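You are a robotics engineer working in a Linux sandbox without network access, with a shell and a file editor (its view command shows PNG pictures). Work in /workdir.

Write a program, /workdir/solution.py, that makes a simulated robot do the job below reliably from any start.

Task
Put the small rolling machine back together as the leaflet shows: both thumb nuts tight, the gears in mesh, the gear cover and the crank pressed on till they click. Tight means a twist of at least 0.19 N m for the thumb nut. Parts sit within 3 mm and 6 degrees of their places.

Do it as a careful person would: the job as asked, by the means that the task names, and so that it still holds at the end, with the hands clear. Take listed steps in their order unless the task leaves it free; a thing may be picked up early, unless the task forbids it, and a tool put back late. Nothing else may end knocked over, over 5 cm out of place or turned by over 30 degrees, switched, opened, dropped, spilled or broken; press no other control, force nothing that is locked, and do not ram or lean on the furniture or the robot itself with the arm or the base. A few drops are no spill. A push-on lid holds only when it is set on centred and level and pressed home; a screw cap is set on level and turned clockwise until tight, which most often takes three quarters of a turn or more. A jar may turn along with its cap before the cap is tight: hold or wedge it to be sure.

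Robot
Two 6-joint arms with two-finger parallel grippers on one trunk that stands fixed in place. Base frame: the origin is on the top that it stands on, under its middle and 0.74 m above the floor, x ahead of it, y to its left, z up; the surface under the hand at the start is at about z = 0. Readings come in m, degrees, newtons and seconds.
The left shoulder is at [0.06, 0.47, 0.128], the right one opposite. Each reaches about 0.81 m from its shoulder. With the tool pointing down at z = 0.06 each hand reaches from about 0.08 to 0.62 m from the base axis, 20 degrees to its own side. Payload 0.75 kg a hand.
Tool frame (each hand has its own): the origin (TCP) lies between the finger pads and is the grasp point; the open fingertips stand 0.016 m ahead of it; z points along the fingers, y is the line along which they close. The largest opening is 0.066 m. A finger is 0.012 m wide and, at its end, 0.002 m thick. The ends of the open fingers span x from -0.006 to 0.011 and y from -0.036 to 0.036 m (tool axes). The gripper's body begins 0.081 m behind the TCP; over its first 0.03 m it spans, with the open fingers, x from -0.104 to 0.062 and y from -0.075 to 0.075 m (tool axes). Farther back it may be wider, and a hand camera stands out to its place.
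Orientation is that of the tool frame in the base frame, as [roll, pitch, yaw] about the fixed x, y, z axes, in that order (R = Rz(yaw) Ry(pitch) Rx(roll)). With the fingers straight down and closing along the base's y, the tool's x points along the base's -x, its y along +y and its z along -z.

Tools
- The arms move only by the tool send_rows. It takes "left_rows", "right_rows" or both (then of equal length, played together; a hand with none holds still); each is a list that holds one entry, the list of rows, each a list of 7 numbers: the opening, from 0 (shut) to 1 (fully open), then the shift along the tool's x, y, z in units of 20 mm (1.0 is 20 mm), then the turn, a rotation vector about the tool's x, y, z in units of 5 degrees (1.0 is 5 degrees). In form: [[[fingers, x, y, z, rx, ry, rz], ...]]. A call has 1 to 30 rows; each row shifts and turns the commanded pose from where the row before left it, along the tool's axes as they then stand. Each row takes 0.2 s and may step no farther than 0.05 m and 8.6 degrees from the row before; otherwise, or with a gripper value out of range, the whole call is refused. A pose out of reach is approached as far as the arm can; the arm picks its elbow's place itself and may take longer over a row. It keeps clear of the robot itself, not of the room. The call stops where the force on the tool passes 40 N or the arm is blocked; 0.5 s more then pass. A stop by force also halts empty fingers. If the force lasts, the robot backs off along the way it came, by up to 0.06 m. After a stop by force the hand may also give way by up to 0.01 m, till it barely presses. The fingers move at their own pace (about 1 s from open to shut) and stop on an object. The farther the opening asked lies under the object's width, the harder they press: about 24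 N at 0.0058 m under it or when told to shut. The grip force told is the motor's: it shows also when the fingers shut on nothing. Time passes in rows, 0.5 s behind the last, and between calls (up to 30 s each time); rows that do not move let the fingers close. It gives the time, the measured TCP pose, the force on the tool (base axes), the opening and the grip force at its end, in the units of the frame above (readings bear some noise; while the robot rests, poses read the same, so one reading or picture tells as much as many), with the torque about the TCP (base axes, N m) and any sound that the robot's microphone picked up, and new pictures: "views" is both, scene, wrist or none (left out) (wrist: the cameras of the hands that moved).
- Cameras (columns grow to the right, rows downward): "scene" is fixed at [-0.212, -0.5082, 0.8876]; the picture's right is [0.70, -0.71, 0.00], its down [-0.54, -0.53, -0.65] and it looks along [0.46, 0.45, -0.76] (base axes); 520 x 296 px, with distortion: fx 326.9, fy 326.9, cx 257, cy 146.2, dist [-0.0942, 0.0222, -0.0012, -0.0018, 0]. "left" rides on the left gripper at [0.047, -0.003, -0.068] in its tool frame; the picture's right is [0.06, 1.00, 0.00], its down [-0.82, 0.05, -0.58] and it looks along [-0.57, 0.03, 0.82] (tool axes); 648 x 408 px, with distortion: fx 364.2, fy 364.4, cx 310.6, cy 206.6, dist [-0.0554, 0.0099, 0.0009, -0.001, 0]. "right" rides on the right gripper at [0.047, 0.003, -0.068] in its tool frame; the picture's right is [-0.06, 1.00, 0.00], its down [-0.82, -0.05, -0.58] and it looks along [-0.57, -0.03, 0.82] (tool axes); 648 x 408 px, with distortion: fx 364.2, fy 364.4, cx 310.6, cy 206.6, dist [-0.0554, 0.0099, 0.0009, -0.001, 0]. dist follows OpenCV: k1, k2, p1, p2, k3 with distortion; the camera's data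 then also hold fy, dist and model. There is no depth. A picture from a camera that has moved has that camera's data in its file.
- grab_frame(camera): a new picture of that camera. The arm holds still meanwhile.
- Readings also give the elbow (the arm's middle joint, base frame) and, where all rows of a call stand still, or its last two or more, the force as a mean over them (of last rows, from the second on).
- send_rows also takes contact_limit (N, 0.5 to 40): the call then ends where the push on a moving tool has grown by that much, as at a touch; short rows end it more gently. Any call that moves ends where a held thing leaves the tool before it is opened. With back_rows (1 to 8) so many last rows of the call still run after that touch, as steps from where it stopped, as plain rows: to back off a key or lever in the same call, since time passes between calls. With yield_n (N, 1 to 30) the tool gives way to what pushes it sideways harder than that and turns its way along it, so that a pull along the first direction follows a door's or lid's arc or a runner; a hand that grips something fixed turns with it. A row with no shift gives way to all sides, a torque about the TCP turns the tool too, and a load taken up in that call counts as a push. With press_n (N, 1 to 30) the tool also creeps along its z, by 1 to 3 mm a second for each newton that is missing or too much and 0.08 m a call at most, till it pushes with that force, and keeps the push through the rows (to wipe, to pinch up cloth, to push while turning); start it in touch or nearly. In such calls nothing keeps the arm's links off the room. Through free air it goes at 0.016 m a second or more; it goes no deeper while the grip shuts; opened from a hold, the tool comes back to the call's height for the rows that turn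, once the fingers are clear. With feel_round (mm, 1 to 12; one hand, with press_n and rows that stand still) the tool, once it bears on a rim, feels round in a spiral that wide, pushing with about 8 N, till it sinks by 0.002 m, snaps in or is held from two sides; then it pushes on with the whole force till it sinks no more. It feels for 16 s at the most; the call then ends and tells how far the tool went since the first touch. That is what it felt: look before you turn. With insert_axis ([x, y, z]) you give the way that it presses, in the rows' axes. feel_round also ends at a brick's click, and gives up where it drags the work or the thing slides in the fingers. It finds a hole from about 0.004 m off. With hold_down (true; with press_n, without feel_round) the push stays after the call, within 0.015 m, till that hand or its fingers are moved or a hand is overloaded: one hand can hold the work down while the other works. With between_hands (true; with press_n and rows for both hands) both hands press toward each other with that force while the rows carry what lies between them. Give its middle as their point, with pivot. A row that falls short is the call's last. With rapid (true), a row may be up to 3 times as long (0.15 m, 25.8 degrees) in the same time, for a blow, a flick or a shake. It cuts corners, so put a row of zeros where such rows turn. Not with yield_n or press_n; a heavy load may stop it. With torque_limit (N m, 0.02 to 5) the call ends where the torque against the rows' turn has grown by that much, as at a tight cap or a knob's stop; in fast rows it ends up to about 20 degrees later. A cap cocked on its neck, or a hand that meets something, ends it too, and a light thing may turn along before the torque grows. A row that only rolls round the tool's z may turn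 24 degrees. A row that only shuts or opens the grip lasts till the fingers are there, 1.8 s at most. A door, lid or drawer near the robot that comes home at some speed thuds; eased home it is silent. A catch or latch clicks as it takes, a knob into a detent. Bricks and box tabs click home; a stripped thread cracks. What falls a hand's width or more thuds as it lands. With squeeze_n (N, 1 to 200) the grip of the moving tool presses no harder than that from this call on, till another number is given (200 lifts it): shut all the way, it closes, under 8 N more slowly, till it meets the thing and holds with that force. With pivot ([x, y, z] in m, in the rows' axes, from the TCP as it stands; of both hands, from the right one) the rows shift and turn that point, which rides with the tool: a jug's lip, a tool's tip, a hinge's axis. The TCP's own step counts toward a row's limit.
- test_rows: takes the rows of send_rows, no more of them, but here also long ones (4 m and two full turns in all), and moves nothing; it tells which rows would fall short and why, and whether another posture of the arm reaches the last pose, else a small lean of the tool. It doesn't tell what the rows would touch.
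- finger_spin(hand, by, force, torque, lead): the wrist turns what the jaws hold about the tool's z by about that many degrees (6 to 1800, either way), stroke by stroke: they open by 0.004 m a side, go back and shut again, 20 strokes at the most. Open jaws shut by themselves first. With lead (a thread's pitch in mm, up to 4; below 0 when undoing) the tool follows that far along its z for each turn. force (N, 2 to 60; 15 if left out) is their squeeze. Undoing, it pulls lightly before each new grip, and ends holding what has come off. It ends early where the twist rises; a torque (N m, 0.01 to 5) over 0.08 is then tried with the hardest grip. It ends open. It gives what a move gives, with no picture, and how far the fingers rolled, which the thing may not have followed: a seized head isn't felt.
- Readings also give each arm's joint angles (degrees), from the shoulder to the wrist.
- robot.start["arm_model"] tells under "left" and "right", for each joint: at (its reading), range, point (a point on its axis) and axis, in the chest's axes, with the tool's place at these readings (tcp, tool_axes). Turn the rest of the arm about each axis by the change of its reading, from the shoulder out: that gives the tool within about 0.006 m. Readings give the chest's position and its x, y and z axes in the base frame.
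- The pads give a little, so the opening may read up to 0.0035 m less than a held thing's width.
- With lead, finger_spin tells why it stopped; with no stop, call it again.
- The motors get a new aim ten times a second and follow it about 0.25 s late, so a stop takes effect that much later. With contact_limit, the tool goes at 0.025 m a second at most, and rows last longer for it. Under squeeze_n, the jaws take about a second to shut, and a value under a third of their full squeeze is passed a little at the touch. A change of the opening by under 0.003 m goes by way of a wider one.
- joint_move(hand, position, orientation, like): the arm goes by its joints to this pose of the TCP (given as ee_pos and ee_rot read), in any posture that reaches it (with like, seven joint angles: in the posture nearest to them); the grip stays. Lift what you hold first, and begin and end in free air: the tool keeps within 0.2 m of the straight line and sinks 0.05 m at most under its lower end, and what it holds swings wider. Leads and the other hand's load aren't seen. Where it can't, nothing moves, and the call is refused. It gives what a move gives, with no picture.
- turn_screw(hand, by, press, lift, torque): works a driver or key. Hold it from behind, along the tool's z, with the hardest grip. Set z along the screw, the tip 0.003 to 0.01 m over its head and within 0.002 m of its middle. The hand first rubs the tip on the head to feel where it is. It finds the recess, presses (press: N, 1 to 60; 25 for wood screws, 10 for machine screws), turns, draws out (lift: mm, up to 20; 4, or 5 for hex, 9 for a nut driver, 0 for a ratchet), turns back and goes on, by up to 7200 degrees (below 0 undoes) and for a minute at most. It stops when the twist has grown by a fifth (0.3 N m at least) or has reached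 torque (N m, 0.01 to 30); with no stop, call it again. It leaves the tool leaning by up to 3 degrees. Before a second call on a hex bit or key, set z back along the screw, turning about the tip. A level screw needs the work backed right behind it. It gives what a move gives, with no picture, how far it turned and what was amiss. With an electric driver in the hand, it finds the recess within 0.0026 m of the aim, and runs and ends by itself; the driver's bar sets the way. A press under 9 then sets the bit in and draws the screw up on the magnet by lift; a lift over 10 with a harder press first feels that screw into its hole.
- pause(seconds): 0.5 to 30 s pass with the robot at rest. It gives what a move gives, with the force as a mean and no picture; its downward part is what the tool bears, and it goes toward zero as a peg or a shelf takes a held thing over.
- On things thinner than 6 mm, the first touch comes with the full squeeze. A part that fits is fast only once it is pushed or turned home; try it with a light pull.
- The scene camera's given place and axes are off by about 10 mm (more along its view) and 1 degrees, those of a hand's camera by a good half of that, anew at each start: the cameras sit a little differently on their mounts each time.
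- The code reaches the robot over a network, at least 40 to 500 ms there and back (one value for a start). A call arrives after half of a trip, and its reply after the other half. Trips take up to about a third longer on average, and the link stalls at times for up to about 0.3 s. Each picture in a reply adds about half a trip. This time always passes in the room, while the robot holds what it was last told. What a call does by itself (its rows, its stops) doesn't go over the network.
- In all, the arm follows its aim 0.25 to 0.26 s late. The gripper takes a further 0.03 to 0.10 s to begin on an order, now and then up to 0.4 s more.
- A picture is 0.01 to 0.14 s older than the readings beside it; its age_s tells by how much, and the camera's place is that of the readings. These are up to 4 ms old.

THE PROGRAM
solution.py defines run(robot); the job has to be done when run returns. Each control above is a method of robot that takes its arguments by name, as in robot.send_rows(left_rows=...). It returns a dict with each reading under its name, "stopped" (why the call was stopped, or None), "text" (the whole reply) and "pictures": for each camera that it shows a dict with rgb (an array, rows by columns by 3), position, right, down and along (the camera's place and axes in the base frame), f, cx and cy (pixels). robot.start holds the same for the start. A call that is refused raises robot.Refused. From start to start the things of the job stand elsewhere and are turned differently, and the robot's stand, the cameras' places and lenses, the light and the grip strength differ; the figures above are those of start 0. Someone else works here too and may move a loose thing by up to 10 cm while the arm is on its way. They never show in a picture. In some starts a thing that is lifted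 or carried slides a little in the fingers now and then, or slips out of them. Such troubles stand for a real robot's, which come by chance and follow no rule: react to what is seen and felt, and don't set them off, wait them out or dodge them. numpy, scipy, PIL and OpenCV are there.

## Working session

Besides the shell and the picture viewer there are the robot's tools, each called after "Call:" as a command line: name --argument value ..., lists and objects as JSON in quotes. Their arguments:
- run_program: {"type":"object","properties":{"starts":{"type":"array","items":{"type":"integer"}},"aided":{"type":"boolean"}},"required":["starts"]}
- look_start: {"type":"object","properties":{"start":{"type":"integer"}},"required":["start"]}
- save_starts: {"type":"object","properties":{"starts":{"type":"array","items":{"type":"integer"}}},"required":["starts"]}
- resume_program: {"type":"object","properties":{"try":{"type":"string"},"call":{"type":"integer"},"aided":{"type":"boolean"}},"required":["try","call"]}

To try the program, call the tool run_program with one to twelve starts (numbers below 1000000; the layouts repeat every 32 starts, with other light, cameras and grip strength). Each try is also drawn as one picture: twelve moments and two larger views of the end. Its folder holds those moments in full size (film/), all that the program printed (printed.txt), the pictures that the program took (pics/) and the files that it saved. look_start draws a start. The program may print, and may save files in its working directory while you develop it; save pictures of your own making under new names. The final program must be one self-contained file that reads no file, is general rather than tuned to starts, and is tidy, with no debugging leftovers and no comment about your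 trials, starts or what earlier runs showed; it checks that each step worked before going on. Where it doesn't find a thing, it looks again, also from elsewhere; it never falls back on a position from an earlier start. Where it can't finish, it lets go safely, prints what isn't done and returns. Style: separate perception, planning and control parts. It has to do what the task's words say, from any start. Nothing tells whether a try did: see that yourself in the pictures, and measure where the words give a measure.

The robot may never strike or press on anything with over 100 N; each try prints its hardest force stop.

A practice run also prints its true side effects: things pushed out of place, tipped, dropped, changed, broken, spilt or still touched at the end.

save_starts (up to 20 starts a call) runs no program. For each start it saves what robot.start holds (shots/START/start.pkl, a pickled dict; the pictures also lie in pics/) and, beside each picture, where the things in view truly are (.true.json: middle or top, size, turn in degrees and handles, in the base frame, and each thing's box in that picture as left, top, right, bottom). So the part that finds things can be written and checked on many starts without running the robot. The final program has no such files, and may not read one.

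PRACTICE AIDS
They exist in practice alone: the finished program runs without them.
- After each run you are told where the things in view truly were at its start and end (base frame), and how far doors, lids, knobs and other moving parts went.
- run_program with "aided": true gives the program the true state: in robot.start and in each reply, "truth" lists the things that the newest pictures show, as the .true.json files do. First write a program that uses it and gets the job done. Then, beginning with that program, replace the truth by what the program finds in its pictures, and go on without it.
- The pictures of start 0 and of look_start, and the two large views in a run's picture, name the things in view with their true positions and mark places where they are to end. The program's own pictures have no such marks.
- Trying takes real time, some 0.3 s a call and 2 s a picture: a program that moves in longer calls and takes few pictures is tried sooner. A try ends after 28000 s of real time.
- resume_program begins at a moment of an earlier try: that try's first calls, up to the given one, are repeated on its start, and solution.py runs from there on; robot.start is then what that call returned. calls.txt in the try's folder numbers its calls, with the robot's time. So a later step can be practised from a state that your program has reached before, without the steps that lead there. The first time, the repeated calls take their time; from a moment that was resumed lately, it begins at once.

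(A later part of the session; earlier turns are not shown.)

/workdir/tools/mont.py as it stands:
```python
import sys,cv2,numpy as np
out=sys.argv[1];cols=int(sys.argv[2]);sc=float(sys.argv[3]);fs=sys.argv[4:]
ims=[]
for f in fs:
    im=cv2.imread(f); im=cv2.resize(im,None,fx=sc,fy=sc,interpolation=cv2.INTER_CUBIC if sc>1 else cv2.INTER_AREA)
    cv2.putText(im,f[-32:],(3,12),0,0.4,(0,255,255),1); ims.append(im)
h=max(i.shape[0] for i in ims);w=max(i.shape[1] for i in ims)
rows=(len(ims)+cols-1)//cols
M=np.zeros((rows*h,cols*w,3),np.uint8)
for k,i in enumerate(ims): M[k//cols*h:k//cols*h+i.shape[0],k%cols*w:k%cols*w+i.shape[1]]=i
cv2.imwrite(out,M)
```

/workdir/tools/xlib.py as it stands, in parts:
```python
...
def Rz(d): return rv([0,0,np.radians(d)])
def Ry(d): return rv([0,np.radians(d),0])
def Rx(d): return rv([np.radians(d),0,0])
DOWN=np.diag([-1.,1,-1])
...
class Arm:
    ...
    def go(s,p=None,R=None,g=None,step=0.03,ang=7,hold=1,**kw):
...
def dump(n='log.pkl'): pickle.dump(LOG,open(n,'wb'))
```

View /workdir/v/a.png

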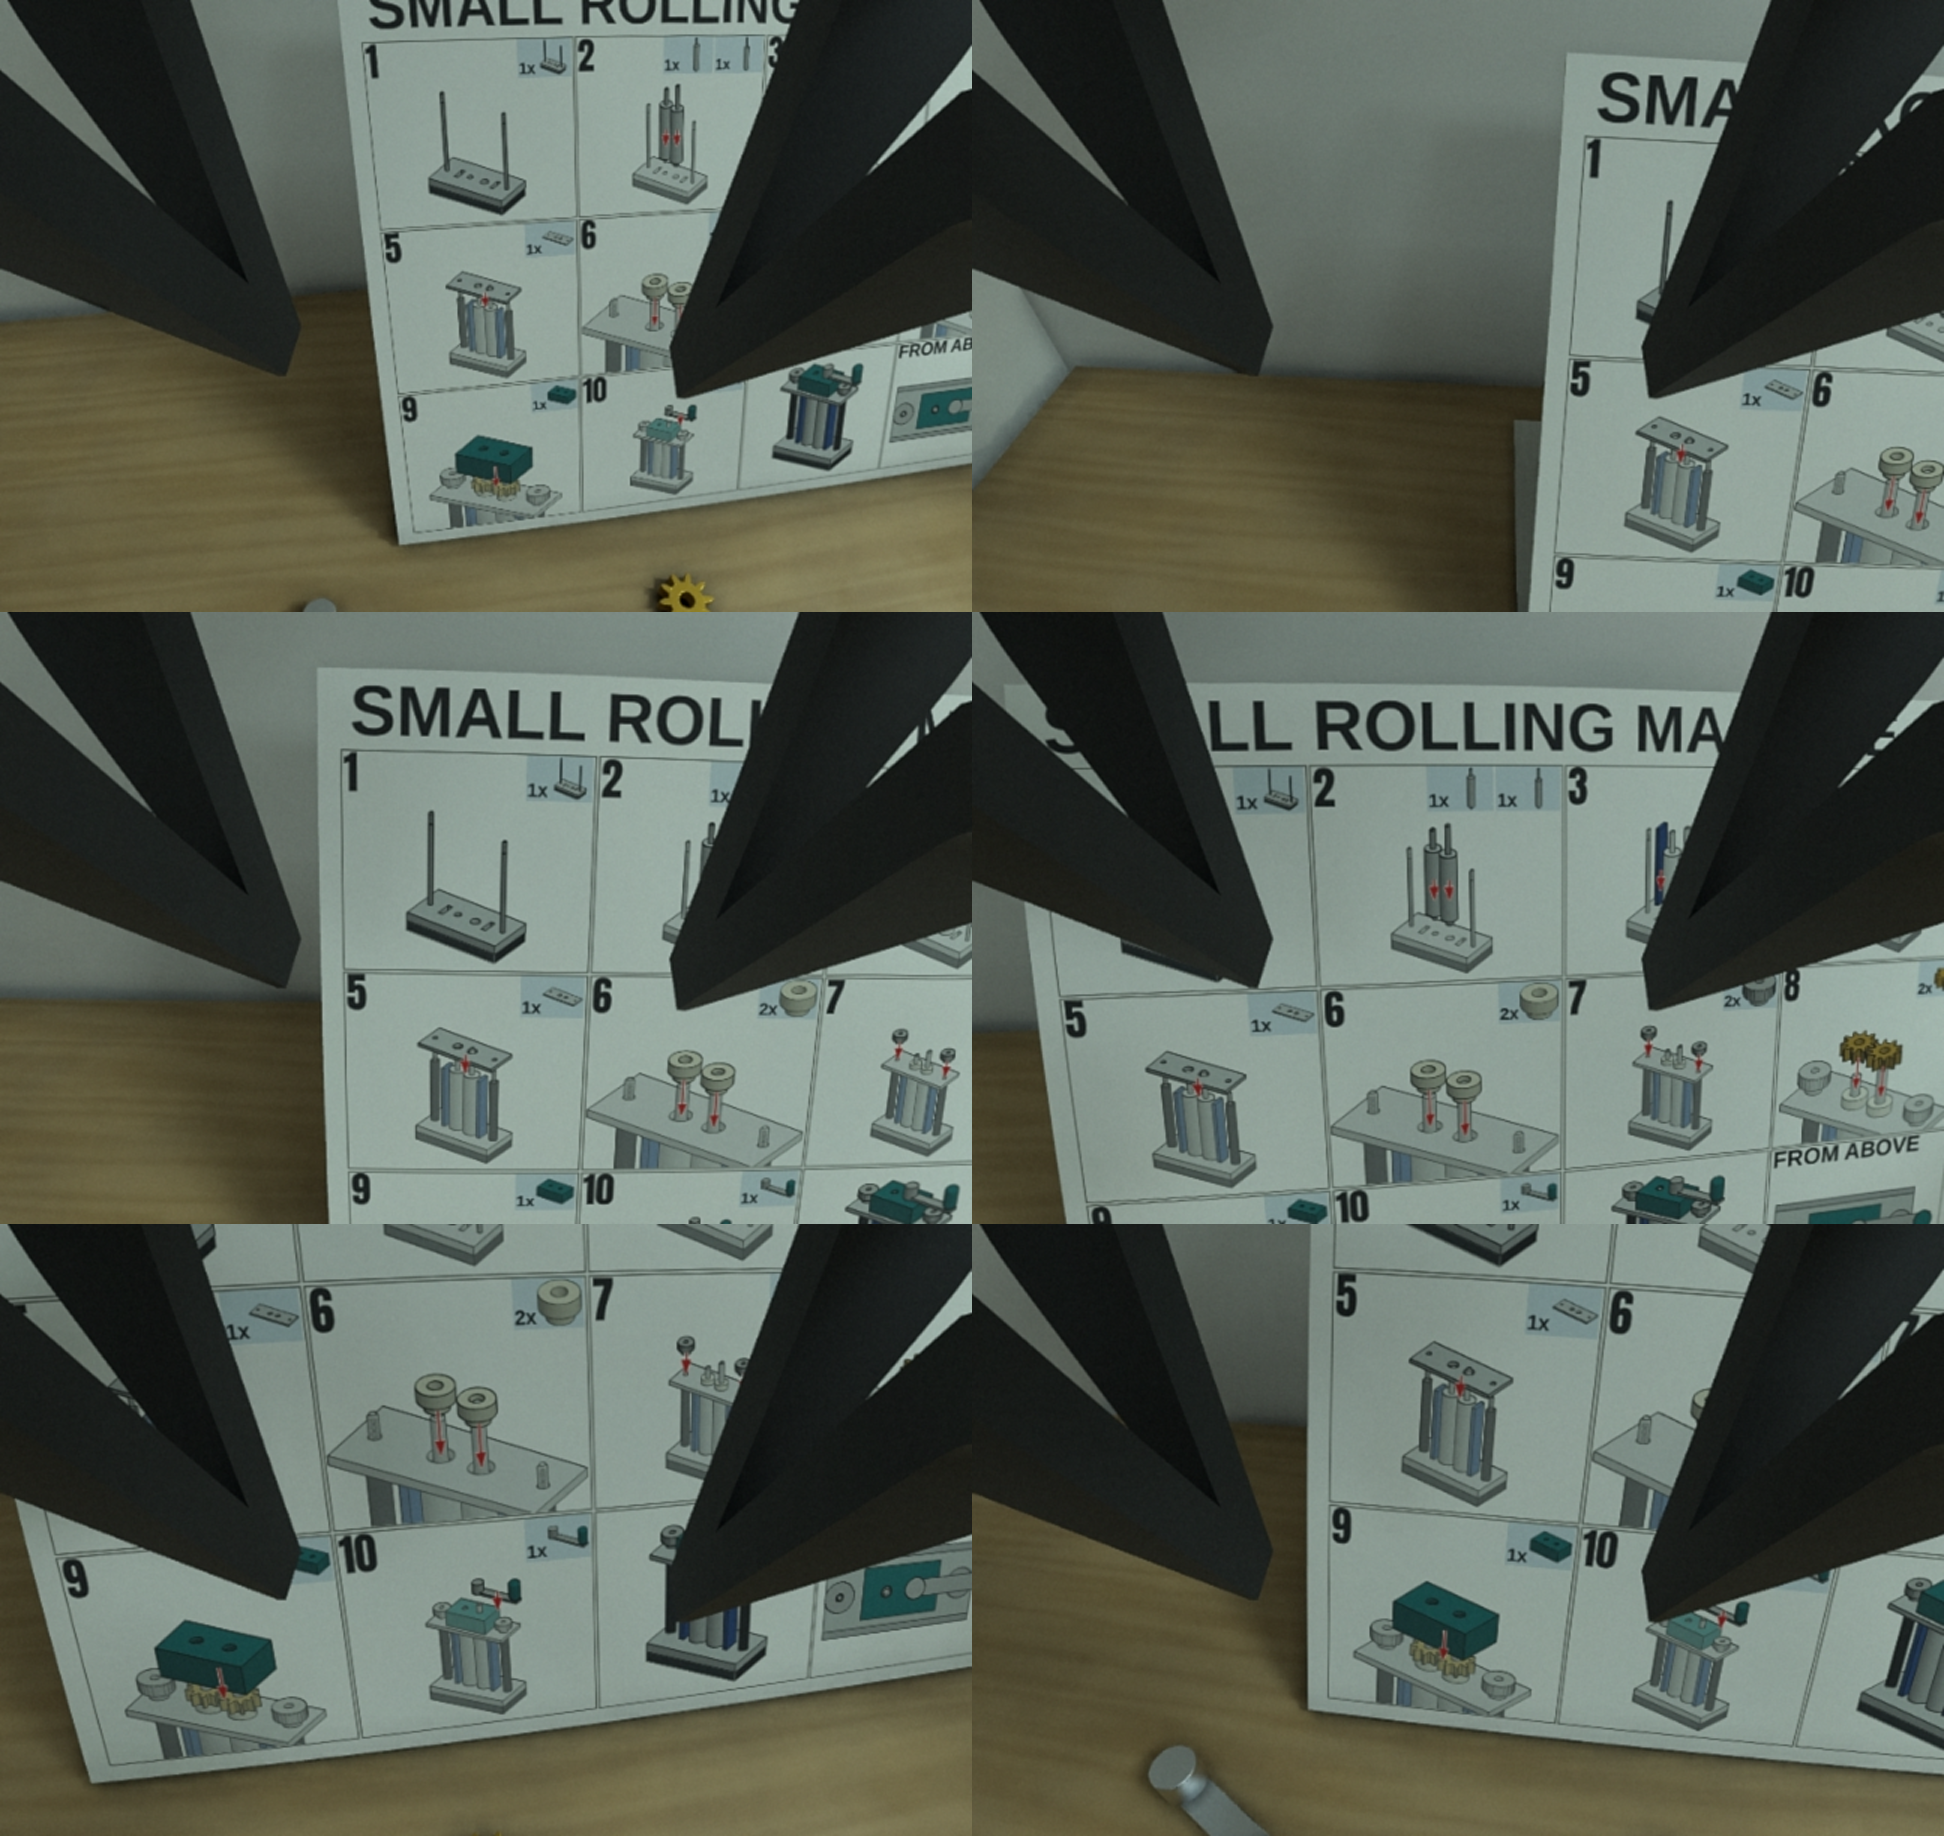

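View /workdir/v/b.png

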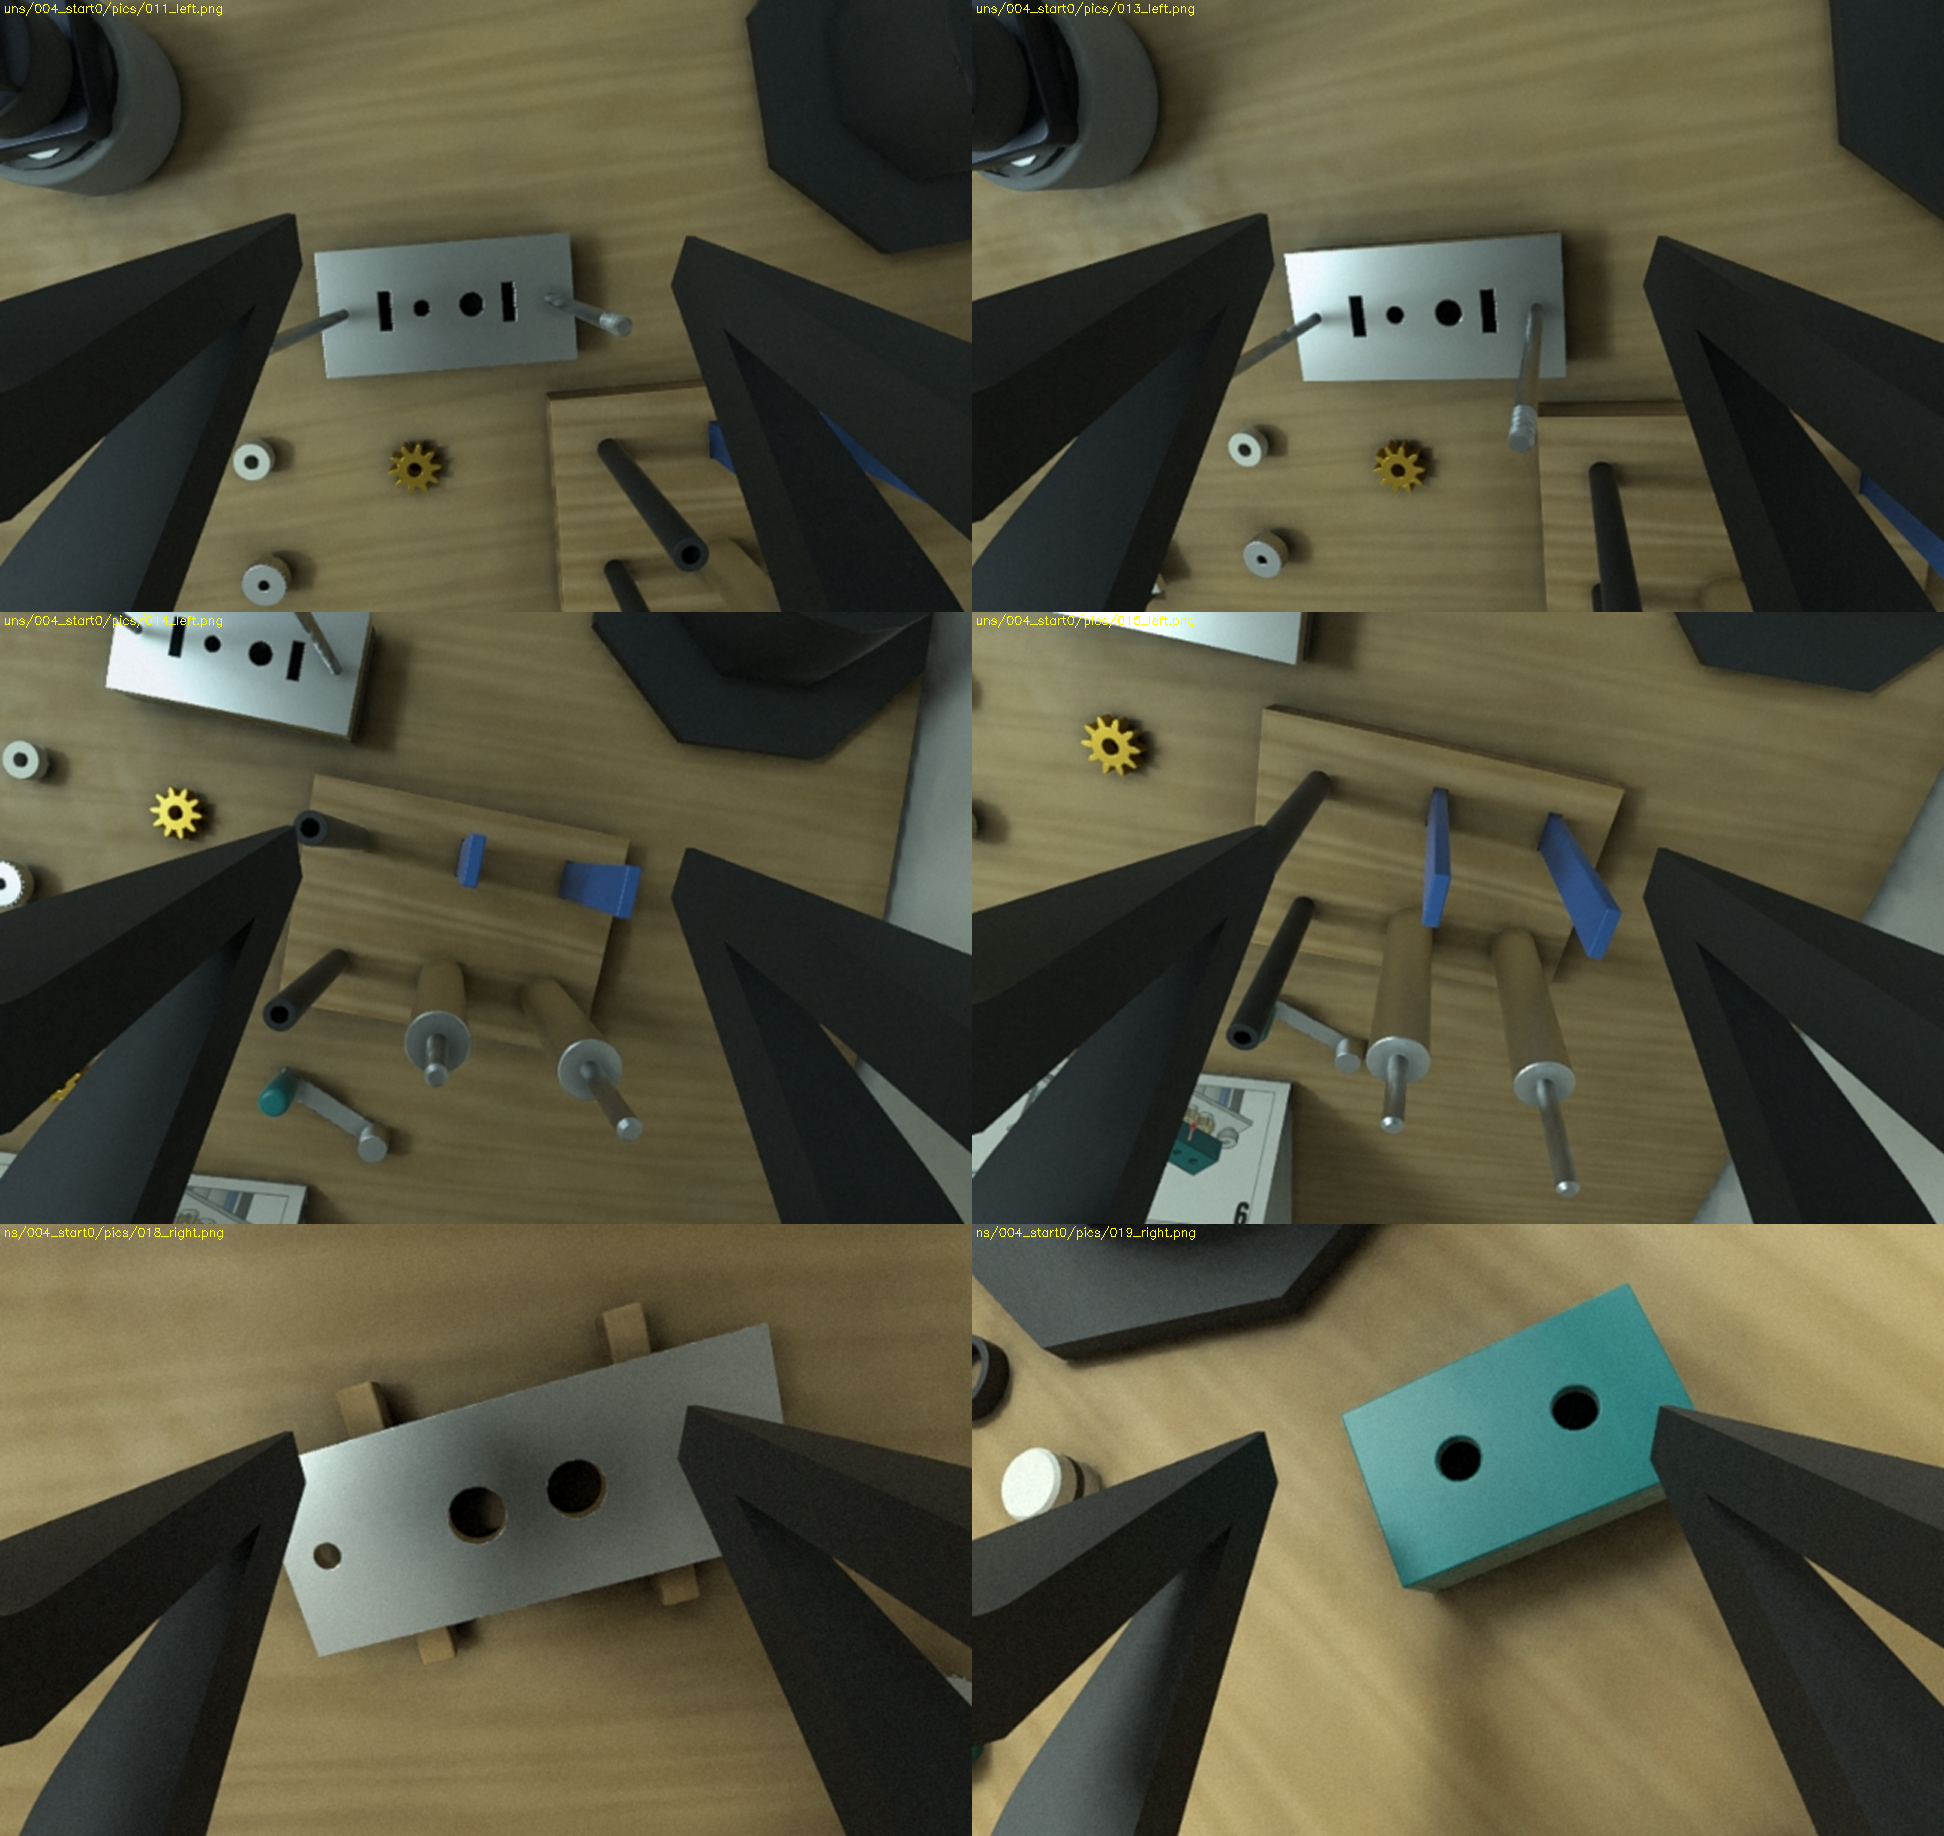

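```bash
cd /workdir
python3 - <<'E'
import pickle,numpy as np
from scipy.spatial.transform import Rotation as Rot
np.set_printoptions(precision=4,suppress=True,linewidth=200)
for s in range(6):
    st=pickle.load(open(f'shots/{s}/start.pkl','rb'))
    for a in('left','right'):
        R=Rot.from_euler('xyz',st[a+'_ee_rot'],degrees=True).as_matrix();p=st['pictures'][a]
        print(s,a,R.T@(p['position']-st[a+'_ee_pos']),R.T@p['right'],R.T@p['along'],p['f'],p['cx'],p['cy'],p['dist'])
E
cat tools/xlib.py > solution.py; cat >> solution.py <<'E'
def run(robot):
    L=Arm(robot,'left');R=Arm(robot,'right')
    H=np.array([t['centre'] for t in robot.start['truth'] if t['name']=='end housing'][0]);H[2]=0.024
    R.go([0.25,-0.3,0.15],DOWN)
    L.go([0.3,0.25,0.28],DOWN@Rz(45))
    for g in (1,.75,.5,.25,0.1,0,0.5,1):
        L.go(g=g,hold=5,views='wrist');R.go(g=g,hold=5,views='wrist');print(L.last['left_opening'],R.last['right_opening'],R.last['right_grasp_force'])
    print('steps')
    for ax in range(3):
        for d in (1,1,1,1,1,1,-1,-1,-1,-1,-1,-1,-1,-1,2):
            p=L.p.copy();p[ax]+=d*1e-3;L.go(p,hold=0)
    rng=np.random.default_rng(0)
    u=H-np.array([0.06,0.47,0]);az=np.degrees(np.arctan2(u[1],u[0]))
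    for yaw in (0,30,60,90,120,150,90,30,0,-30,-60,-90,-120,-150,-90,-30):
        for k in range(2):
            Rr=Rz(az+yaw)@DOWN@Ry(rng.uniform(0,25))@Rx(rng.uniform(-8,8))
            z=rng.uniform(0.2,0.26)
            d=Rr@np.array([-0.3,0,0.95]);c=H-d*(z+0.06)/-d[2]
            p=c-Rr@[0.047,0,-0.068];p[2]=max(p[2],0.2)
            L.go(p,Rr,views='wrist')
    dump()
E
```

```text
0 left [ 0.0478 -0.0022 -0.0681] [ 0.0603  0.9982 -0.0002] [-0.5738  0.0349  0.8183] 364.2 310.6 206.6 [-0.0554  0.0099  0.0009 -0.001   0.    ]
0 right [ 0.0474  0.0036 -0.0685] [-0.0583  0.9983 -0.0003] [-0.5738 -0.0333  0.8184] 364.2 310.6 206.6 [-0.0554  0.0099  0.0009 -0.001   0.    ]
1 left [ 0.0462 -0.0033 -0.0678] [0.0595 0.9982 0.    ] [-0.5727  0.0341  0.819 ] 364.2 310.6 206.6 [-0.0554  0.0099  0.0009 -0.001   0.    ]
1 right [ 0.0476  0.0014 -0.0684] [-0.0592  0.9983  0.001 ] [-0.5727 -0.0347  0.8191] 364.2 310.6 206.6 [-0.0554  0.0099  0.0009 -0.001   0.    ]
2 left [ 0.0467 -0.0024 -0.0683] [0.0605 0.9982 0.0017] [-0.5743  0.0333  0.818 ] 364.2 310.6 206.6 [-0.0554  0.0099  0.0009 -0.001   0.    ]
2 right [ 0.046   0.0028 -0.0684] [-0.0595  0.9982  0.0021] [-0.5733 -0.0359  0.8185] 364.2 310.6 206.6 [-0.0554  0.0099  0.0009 -0.001   0.    ]
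3 left [ 0.0466 -0.0032 -0.0682] [0.0608 0.9982 0.    ] [-0.5723  0.0348  0.8193] 364.2 310.6 206.6 [-0.0554  0.0099  0.0009 -0.001   0.    ]
3 right [ 0.0471  0.0022 -0.0684] [-0.06    0.9982 -0.0007] [-0.5729 -0.0338  0.8189] 364.2 310.6 206.6 [-0.0554  0.0099  0.0009 -0.001   0.    ]
4 left [ 0.0464 -0.0022 -0.0681] [0.061  0.9981 0.0004] [-0.5746  0.0348  0.8177] 364.2 310.6 206.6 [-0.0554  0.0099  0.0009 -0.001   0.    ]
4 right [ 0.0461  0.0026 -0.0683] [-0.059   0.9983 -0.0005] [-0.575  -0.0335  0.8175] 364.2 310.6 206.6 [-0.0554  0.0099  0.0009 -0.001   0.    ]
5 left [ 0.0477 -0.0027 -0.0682] [0.0598 0.9982 0.0015] [-0.5734  0.0331  0.8187] 364.2 310.6 206.6 [-0.0554  0.0099  0.0009 -0.001   0.    ]
5 right [ 0.0474  0.0041 -0.0682] [-0.0596  0.9983  0.0004] [-0.5745 -0.0347  0.8178] 364.2 310.6 206.6 [-0.0554  0.0099  0.0009 -0.001   0.    ]
```

Call:
run_program --starts '[7,4,17]' --aided true

```text
start 7: the program ran to its end; ended at 131 s after 95 calls; force stops 0; side effects: none; picture: runs/005_start7/film.png
truly, at the start (base frame, m): end housing middle [0.282, 0.131, 0.078], turned -104.0 degrees; long roller middle [0.286, 0.366, 0.093], turned -119.0 degrees; short roller middle [0.257, 0.314, 0.085], turned -119.0 degrees; side plate middle [0.269, -0.068, 0.015], turned -104.0 degrees; blue wiper middle [0.225, 0.4, 0.066], turned -119.0 degrees; spacer tube middle [0.227, 0.261, 0.075], turned -119.0 degrees; nylon bush middle [0.39, 0.153, 0.007], turned -5.0 degrees; brass gear middle [0.16, 0.151, 0.005], turned -144.0 degrees; blue wiper middle [0.196, 0.348, 0.066], turned -119.0 degrees; spacer tube middle [0.166, 0.296, 0.075], turned -119.0 degrees; nylon bush middle [0.247, 0.031, 0.007], turned -13.0 degrees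; brass gear middle [0.066, 0.145, 0.005], turned 7.0 degrees; thumb nut middle [0.199, 0.085, 0.009], turned -14.0 degrees; thumb nut middle [0.234, -0.237, 0.009], turned 95.0 degrees; gear cover middle [0.114, -0.244, 0.013], turned 95.0 degrees; crank middle [0.424, 0.352, 0.018], turned -32.0 degrees
truly, at the end (base frame, m): end housing middle [0.282, 0.131, 0.078], turned -104.0 degrees; long roller middle [0.286, 0.366, 0.093], turned -119.0 degrees; short roller middle [0.257, 0.314, 0.085], turned -119.0 degrees; side plate middle [0.269, -0.068, 0.015], turned -104.0 degrees; blue wiper middle [0.225, 0.4, 0.066], turned -119.0 degrees; spacer tube middle [0.227, 0.261, 0.075], turned -119.0 degrees; nylon bush middle [0.39, 0.153, 0.007], turned -5.0 degrees; brass gear middle [0.16, 0.151, 0.005], turned -144.0 degrees; blue wiper middle [0.196, 0.348, 0.066], turned -119.0 degrees; spacer tube middle [0.166, 0.296, 0.075], turned -119.0 degrees; nylon bush middle [0.247, 0.031, 0.007], turned -13.0 degrees; brass gear middle [0.066, 0.145, 0.005], turned 7.0 degrees; thumb nut middle [0.199, 0.085, 0.009], turned -14.0 degrees; thumb nut middle [0.234, -0.237, 0.009], turned 95.0 degrees; gear cover middle [0.114, -0.244, 0.013], turned 95.0 degrees; crank middle [0.424, 0.352, 0.018], turned -32.0 degrees
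0451   9.3796 -17.6026] deg [-0.9953 -0.2376 -2.4475] F [0.6, -2.2, 0.9] q [62.4, 6.1, 0.0, 84.5, -8.6, 93.4, -27.4] wall 113.9
left t 109.8 cmd [0.27   0.0984 0.2074] err mm [ -3.1002  11.1604 -12.0617] deg [-1.3899 -0.6017 -3.0135] F [-1.1, 2.4, -1.0] q [65.8, 21.3, 0.0, 69.0, -12.3, 104.4, -26.2] wall 115.6
left t 111.7 cmd [0.2681 0.1385 0.2145] err mm [  0.026    7.0837 -16.7856] deg [-1.0824 -0.5137 -2.6848] F [1.6, -2.9, -0.4] q [63.0, 5.1, 0.0, 90.2, -11.1, 85.1, -55.8] wall 117.5
left t 112.9 cmd [0.2654 0.1254 0.2468] err mm [ -1.5615  12.9335 -13.0177] deg [-1.7821 -0.3456 -3.0006] F [-1.1, 3.0, -1.1] q [65.2, 8.0, 0.0, 79.9, -13.4, 96.0, -55.8] wall 119.4
left t 114.8 cmd [0.3149 0.1217 0.2346] err mm [ -2.9601   8.112  -12.0933] deg [-1.7151 -0.9664 -2.6893] F [-2.3, 1.8, -2.0] q [55.9, 16.0, 0.0, 70.0, -5.3, 98.7, -93.7] wall 121.4
left t 116.1 cmd [0.3204 0.1457 0.2696] err mm [  0.798    5.8493 -18.1828] deg [-0.9454 -0.306  -2.9618] F [3.5, -2.6, 1.3] q [51.8, 11.4, 0.0, 70.9, -2.6, 98.5, -98.2] wall 122.7
left t 118.0 cmd [0.2841 0.1042 0.2388] err mm [-2.1636  9.0246 -7.7067] deg [-2.1974 -0.874  -2.5687] F [-0.7, -0.8, 0.7] q [64.2, 11.3, 0.0, 75.8, -12.9, 92.6, -114.8] wall 124.3
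left t 119.3 cmd [0.2875 0.1233 0.2682] err mm [ -1.1992   6.4335 -15.9401] deg [-0.8838 -0.6992 -2.795 ] F [2.1, -2.8, 1.4] q [61.5, 6.6, 0.0, 77.9, -10.5, 91.1, -118.4] wall 125.9
left t 121.1 cmd [0.2395 0.1552 0.2483] err mm [  1.27    10.7528 -14.7045] deg [-1.4829 -0.5514 -2.1972] F [0.7, -2.1, 1.5] q [67.0, -14.8, 0.0, 108.3, -15.0, 66.0, -138.3] wall 127.8
left t 122.4 cmd [0.2777 0.1311 0.2546] err mm [ -4.0904  11.4976 -13.5237] deg [-1.5996 -0.5807 -2.7836] F [-1.5, 2.6, -1.3] q [60.1, -2.2, 0.0, 91.2, -6.5, 78.7, -148.7] wall 129.2
left t 125.1 cmd [0.2935 0.1211 0.2515] err mm [ -4.0109  10.1413 -12.9646] deg [-1.5873 -0.897  -3.6513] F [-1.0, 2.2, -1.9] q [60.9, 11.0, 0.0, 74.4, -10.3, 96.6, -90.1] wall 131.9
left t 126.6 cmd [0.2298 0.1256 0.2471] err mm [ -0.6794  10.2828 -15.9562] deg [-1.0991 -0.5623 -3.3479] F [0.4, -2.4, 1.1] q [75.9, 0.6, 0.0, 92.2, -24.4, 86.6, -74.0] wall 133.6
left t 129.4 cmd [0.3083 0.0905 0.2044] err mm [ -2.873    6.7542 -10.8029] deg [-1.4692 -0.6726 -3.7815] F [-2.3, 4.2, -1.3] q [58.9, 35.8, 0.0, 46.3, -6.0, 120.0, -32.1] wall 135.9
left t 130.5 cmd [0.3161 0.0922 0.2615] err mm [ -7.5052   6.7799 -40.2789] deg [-0.8642 -0.8664 -3.1437] F [-1.3, 2.6, -1.0] q [58.3, 36.9, 0.0, 38.8, -5.8, 125.5, -32.6] wall 137.2

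start 4: the program ran to its end; ended at 154 s after 95 calls; force stops 0; side effects: none; picture: runs/005_start4/film.png
truly, at the start (base frame, m): end housing middle [0.235, 0.121, 0.078], turned 15.0 degrees; long roller middle [0.411, 0.357, 0.093], turned -97.0 degrees; short roller middle [0.403, 0.297, 0.085], turned -97.0 degrees; side plate middle [0.367, -0.053, 0.015], turned -90.0 degrees; blue wiper middle [0.341, 0.366, 0.066], turned -97.0 degrees; spacer tube middle [0.395, 0.238, 0.075], turned -97.0 degrees; blue wiper middle [0.334, 0.306, 0.066], turned -97.0 degrees; spacer tube middle [0.326, 0.247, 0.075], turned -97.0 degrees; brass gear middle [0.236, -0.02, 0.005], turned -22.0 degrees; thumb nut middle [0.123, -0.302, 0.009], turned -95.0 degrees; thumb nut middle [0.417, -0.278, 0.009], turned 151.0 degrees; gear cover middle [0.272, -0.104, 0.013], turned 145.0 degrees; crank middle [0.395, 0.078, 0.018], turned 45.0 degrees; pine rest middle [0.367, -0.053, 0.006], turned -90.0 degrees; rolling machine leaflet middle [0.567, 0.108, 0.133], turned -91.0 degrees; pine parts block middle [0.368, 0.302, 0.02], turned -97.0 degrees
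truly, at the end (base frame, m): end housing middle [0.235, 0.121, 0.078], turned 15.0 degrees; short roller middle [0.403, 0.297, 0.085], turned -97.0 degrees; side plate middle [0.367, -0.053, 0.015], turned -90.0 degrees; blue wiper middle [0.341, 0.366, 0.066], turned -97.0 degrees; spacer tube middle [0.395, 0.238, 0.075], turned -97.0 degrees; brass gear middle [0.297, -0.235, 0.005], turned -161.0 degrees; blue wiper middle [0.334, 0.306, 0.066], turned -97.0 degrees; spacer tube middle [0.326, 0.247, 0.075], turned -97.0 degrees; nylon bush middle [0.264, 0.03, 0.007], turned -103.0 degrees; brass gear middle [0.236, -0.02, 0.005], turned -22.0 degrees; thumb nut middle [0.123, -0.302, 0.009], turned -95.0 degrees; thumb nut middle [0.417, -0.278, 0.009], turned 151.0 degrees; gear cover middle [0.272, -0.104, 0.013], turned 145.0 degrees; crank middle [0.395, 0.078, 0.018], turned 45.0 degrees; teal end cap middle [0.27, -0.365, 0.008], turned 90.0 degrees; knurled head middle [0.28, -0.43, 0.011], turned -90.0 degrees
2151 0.1321 0.2372] err mm [ -1.0945   4.5224 -12.1026] deg [ 0.7752 -0.4407  0.7074] F [0.9, -0.3, -1.3] q [70.1, 5.3, 0.0, 84.7, -9.2, 96.1, -23.5] wall 121.3
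left t 129.2 cmd [0.2193 0.09   0.2074] err mm [-1.7434  7.0684 -3.1617] deg [-0.1631 -1.0182  0.199 ] F [-1.2, 4.1, -0.8] q [72.9, 20.3, 0.0, 69.3, -12.3, 107.0, -22.8] wall 122.9
left t 131.4 cmd [0.222  0.1301 0.2145] err mm [-2.3284 -0.2645 -7.6856] deg [ 0.0727 -0.9598  0.2291] F [1.6, -3.6, 1.1] q [71.1, 4.3, 0.0, 89.7, -11.9, 88.3, -51.9] wall 124.6
left t 133.0 cmd [0.2178 0.1173 0.2468] err mm [-1.1249  5.8871 -6.3177] deg [-0.5453 -1.0068  0.373 ] F [-1.0, 2.7, -1.5] q [73.0, 7.6, 0.0, 79.4, -14.2, 99.0, -51.8] wall 126.2
left t 135.2 cmd [0.2666 0.108  0.2346] err mm [-3.9745  4.4209 -4.1933] deg [-0.0542 -1.1609  0.2144] F [-2.5, 3.4, -1.4] q [63.3, 14.8, 0.0, 70.5, -6.1, 101.2, -90.3] wall 128.3
left t 136.7 cmd [0.2748 0.1311 0.2696] err mm [-2.4294  0.1524 -7.4828] deg [ 0.1051 -0.8006  0.0553] F [0.7, -3.9, 1.9] q [59.7, 9.7, 0.0, 71.2, -3.6, 100.7, -94.3] wall 130.0
left t 138.9 cmd [0.234  0.0941 0.2388] err mm [-2.7721  3.0842 -0.1067] deg [-1.0294 -1.4389  0.5709] F [0.5, -1.4, 1.0] q [72.0, 10.5, 0.0, 75.6, -14.0, 95.3, -111.0] wall 132.0
left t 140.5 cmd [0.2396 0.1127 0.2682] err mm [-3.7755 -0.9866 -7.4401] deg [ 0.006  -1.1717 -0.0158] F [1.2, -3.0, 1.7] q [69.6, 5.7, 0.0, 77.5, -11.7, 93.7, -114.7] wall 134.1
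left t 142.6 cmd [0.1956 0.15   0.2483] err mm [-0.1927  2.1398 -7.1045] deg [-0.403  -1.0217  0.8676] F [1.1, -1.8, 2.1] q [76.4, -15.1, 0.0, 107.1, -17.6, 70.1, -132.9] wall 135.8
left t 144.2 cmd [0.2307 0.1216 0.2546] err mm [-4.8306  4.7038 -5.5237] deg [-0.263  -0.9824 -0.1567] F [-1.5, 1.5, -1.4] q [68.6, -2.9, 0.0, 90.5, -8.4, 81.8, -144.6] wall 137.4
left t 147.2 cmd [0.2453 0.1098 0.2515] err mm [-4.7942  4.2965 -3.9646] deg [-0.158  -1.1209 -0.5532] F [-1.5, 3.3, -1.7] q [68.6, 10.4, 0.0, 73.7, -11.2, 99.8, -86.5] wall 139.9
left t 148.9 cmd [0.1825 0.1216 0.2471] err mm [-1.2067  1.9553 -7.4562] deg [ 0.0468 -0.9831  0.1925] F [-0.2, -2.7, 0.3] q [84.0, 1.0, 0.0, 90.2, -24.9, 91.1, -70.5] wall 141.9
left t 152.1 cmd [0.2565 0.0778 0.2044] err mm [-2.5577  2.8016 -2.2029] deg [-0.4548 -1.1598 -0.5333] F [-1.4, 5.1, -1.0] q [65.7, 33.6, 0.0, 48.7, -5.6, 120.8, -28.4] wall 145.3
left t 153.3 cmd [0.2644 0.0786 0.2615] err mm [ -9.3302   1.2371 -37.8789] deg [ 0.7305 -1.4328 -0.1922] F [-2.9, 4.8, -1.7] q [65.5, 35.1, 0.0, 41.9, -5.6, 125.8, -28.6] wall 146.9

start 17: the program ran to its end; ended at 138 s after 95 calls; force stops 0; side effects: none; picture: runs/005_start17/film.png
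truly, at the start (base frame, m): end housing middle [0.25, 0.141, 0.078], turned -95.0 degrees; long roller middle [0.36, 0.412, 0.093], turned -99.0 degrees; short roller middle [0.351, 0.353, 0.085], turned -99.0 degrees; side plate middle [0.344, -0.045, 0.015], turned -96.0 degrees; blue wiper middle [0.291, 0.422, 0.066], turned -99.0 degrees; spacer tube middle [0.342, 0.293, 0.075], turned -99.0 degrees; nylon bush middle [0.355, 0.114, 0.007], turned 180.0 degrees; brass gear middle [0.43, 0.116, 0.005], turned -71.0 degrees; blue wiper middle [0.282, 0.363, 0.066], turned -99.0 degrees; spacer tube middle [0.273, 0.304, 0.075], turned -99.0 degrees; nylon bush middle [0.377, 0.184, 0.007], turned 162.0 degrees; brass gear middle [0.34, -0.15, 0.005], turned 96.0 degrees; thumb nut middle [0.073, 0.179, 0.009], turned 47.0 degrees; thumb nut middle [0.212, -0.076, 0.009], turned 35.0 degrees; gear cover middle [0.091, -0.154, 0.013], turned 176.0 degrees; crank middle [0.132, 0.122, 0.018], turned -87.0 degrees
truly, at the end (base frame, m): end housing middle [0.25, 0.141, 0.078], turned -95.0 degrees; long roller middle [0.36, 0.412, 0.093], turned -99.0 degrees; short roller middle [0.351, 0.353, 0.085], turned -99.0 degrees; side plate middle [0.344, -0.045, 0.015], turned -96.0 degrees; blue wiper middle [0.291, 0.422, 0.066], turned -99.0 degrees; spacer tube middle [0.342, 0.293, 0.075], turned -99.0 degrees; nylon bush middle [0.355, 0.114, 0.007], turned 180.0 degrees; brass gear middle [0.43, 0.116, 0.005], turned -71.0 degrees; nylon bush middle [0.377, 0.184, 0.007], turned 162.0 degrees; brass gear middle [0.34, -0.15, 0.005], turned 96.0 degrees; thumb nut middle [0.073, 0.179, 0.009], turned 47.0 degrees; thumb nut middle [0.212, -0.076, 0.009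], turned 35.0 degrees; gear cover middle [0.091, -0.154, 0.013], turned 176.0 degrees; crank middle [0.132, 0.122, 0.018], turned -87.0 degrees; teal end cap middle [0.27, -0.315, 0.008], turned 90.0 degrees; white piston middle [0.19, -0.34, 0.008], turned -90.0 degrees
0 cmd [0.2295 0.1509 0.2372] err mm [ 1.0233  0.5139 -7.1026] deg [1.1971 0.0009 0.4925] F [0.4, -0.1, -0.8] q [66.7, 4.6, 0.0, 84.7, -9.0, 97.4, -23.9] wall 111.1
left t 116.3 cmd [0.2362 0.1092 0.2074] err mm [ 0.5057  2.7367 -0.5617] deg [ 0.4917 -0.0856 -0.2379] F [-1.1, 2.5, -0.7] q [69.4, 19.7, 0.0, 69.7, -11.8, 108.0, -23.6] wall 112.9
left t 118.3 cmd [0.2365 0.1493 0.2145] err mm [-1.2171 -3.1849 -3.4856] deg [ 0.9636 -0.3042 -0.1656] F [0.5, -2.2, 1.8] q [67.8, 3.4, 0.0, 89.9, -11.6, 89.8, -52.5] wall 114.7
left t 119.7 cmd [0.2331 0.1363 0.2468] err mm [ 0.4281  3.1922 -1.7177] deg [ 0.4845 -0.1438  0.224 ] F [-0.9, 2.9, -1.6] q [69.5, 6.9, 0.0, 79.4, -13.8, 100.6, -52.5] wall 116.5
left t 121.6 cmd [0.2823 0.1299 0.2346] err mm [-2.6865  2.1389 -1.2933] deg [ 0.4514 -0.3305  0.1139] F [-2.1, 2.9, -1.0] q [59.7, 13.7, 0.0, 71.5, -5.7, 102.1, -90.7] wall 118.3
left t 123.0 cmd [0.2892 0.1535 0.2696] err mm [ 0.8373 -2.2755 -4.5828] deg [ 0.743  -0.2217 -0.1796] F [2.1, -4.0, 2.0] q [55.9, 9.0, 0.0, 71.6, -3.5, 101.8, -94.9] wall 119.9
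left t 125.0 cmd [0.2506 0.1141 0.2388] err mm [1.843  1.4981 3.2933] deg [-0.071  -0.3908  0.279 ] F [-0.3, 0.3, 2.1] q [68.0, 9.9, 0.0, 75.7, -13.4, 96.8, -112.3] wall 121.6
left t 126.3 cmd [0.2551 0.133  0.2682] err mm [-0.8571 -3.3705 -3.8401] deg [ 0.9586 -0.3709 -0.0235] F [0.9, -2.9, 0.9] q [66.0, 5.1, 0.0, 77.6, -11.3, 95.3, -115.2] wall 122.9
left t 128.3 cmd [0.209  0.1676 0.2483] err mm [ 3.3444 -0.7892 -3.0045] deg [ 0.4408 -0.2237  0.9101] F [0.4, -1.4, 1.7] q [72.6, -15.7, 0.0, 106.7, -16.8, 71.9, -134.0] wall 125.1
left t 129.7 cmd [0.2457 0.1413 0.2546] err mm [-0.9029  1.7562 -4.0237] deg [ 0.3819 -0.1806 -0.2141] F [-1.6, 2.0, -2.4] q [64.6, -3.5, 0.0, 90.7, -7.8, 83.0, -145.3] wall 126.6
left t 132.5 cmd [0.2609 0.1304 0.2515] err mm [-1.6357  1.0708 -0.9646] deg [ 0.6963 -0.3327 -0.6237] F [-2.3, 3.2, -1.8] q [64.9, 9.9, 0.0, 73.9, -10.9, 101.1, -87.0] wall 129.2
left t 134.0 cmd [0.1976 0.1386 0.2471] err mm [ 1.2402  0.2477 -3.8562] deg [ 0.8233 -0.2175 -0.0421] F [-0.3, -3.6, 1.0] q [80.5, 0.1, 0.0, 90.5, -24.4, 92.4, -71.4] wall 131.0
left t 137.0 cmd [0.274  0.0991 0.2044] err mm [-0.1646 -0.337  -0.4029] deg [ 0.5129 -0.3571 -0.6606] F [-2.5, 4.6, -0.9] q [62.2, 32.8, 0.0, 50.1, -5.5, 121.3, -28.7] wall 134.3
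left t 138.1 cmd [0.2819 0.1004 0.2615] err mm [ -7.1783  -2.0697 -37.0789] deg [ 1.7085 -0.5551 -0.3355] F [-1.9, 3.1, -2.6] q [62.0, 33.7, 0.0, 44.4, -5.4, 125.7, -28.9] wall 135.4
```

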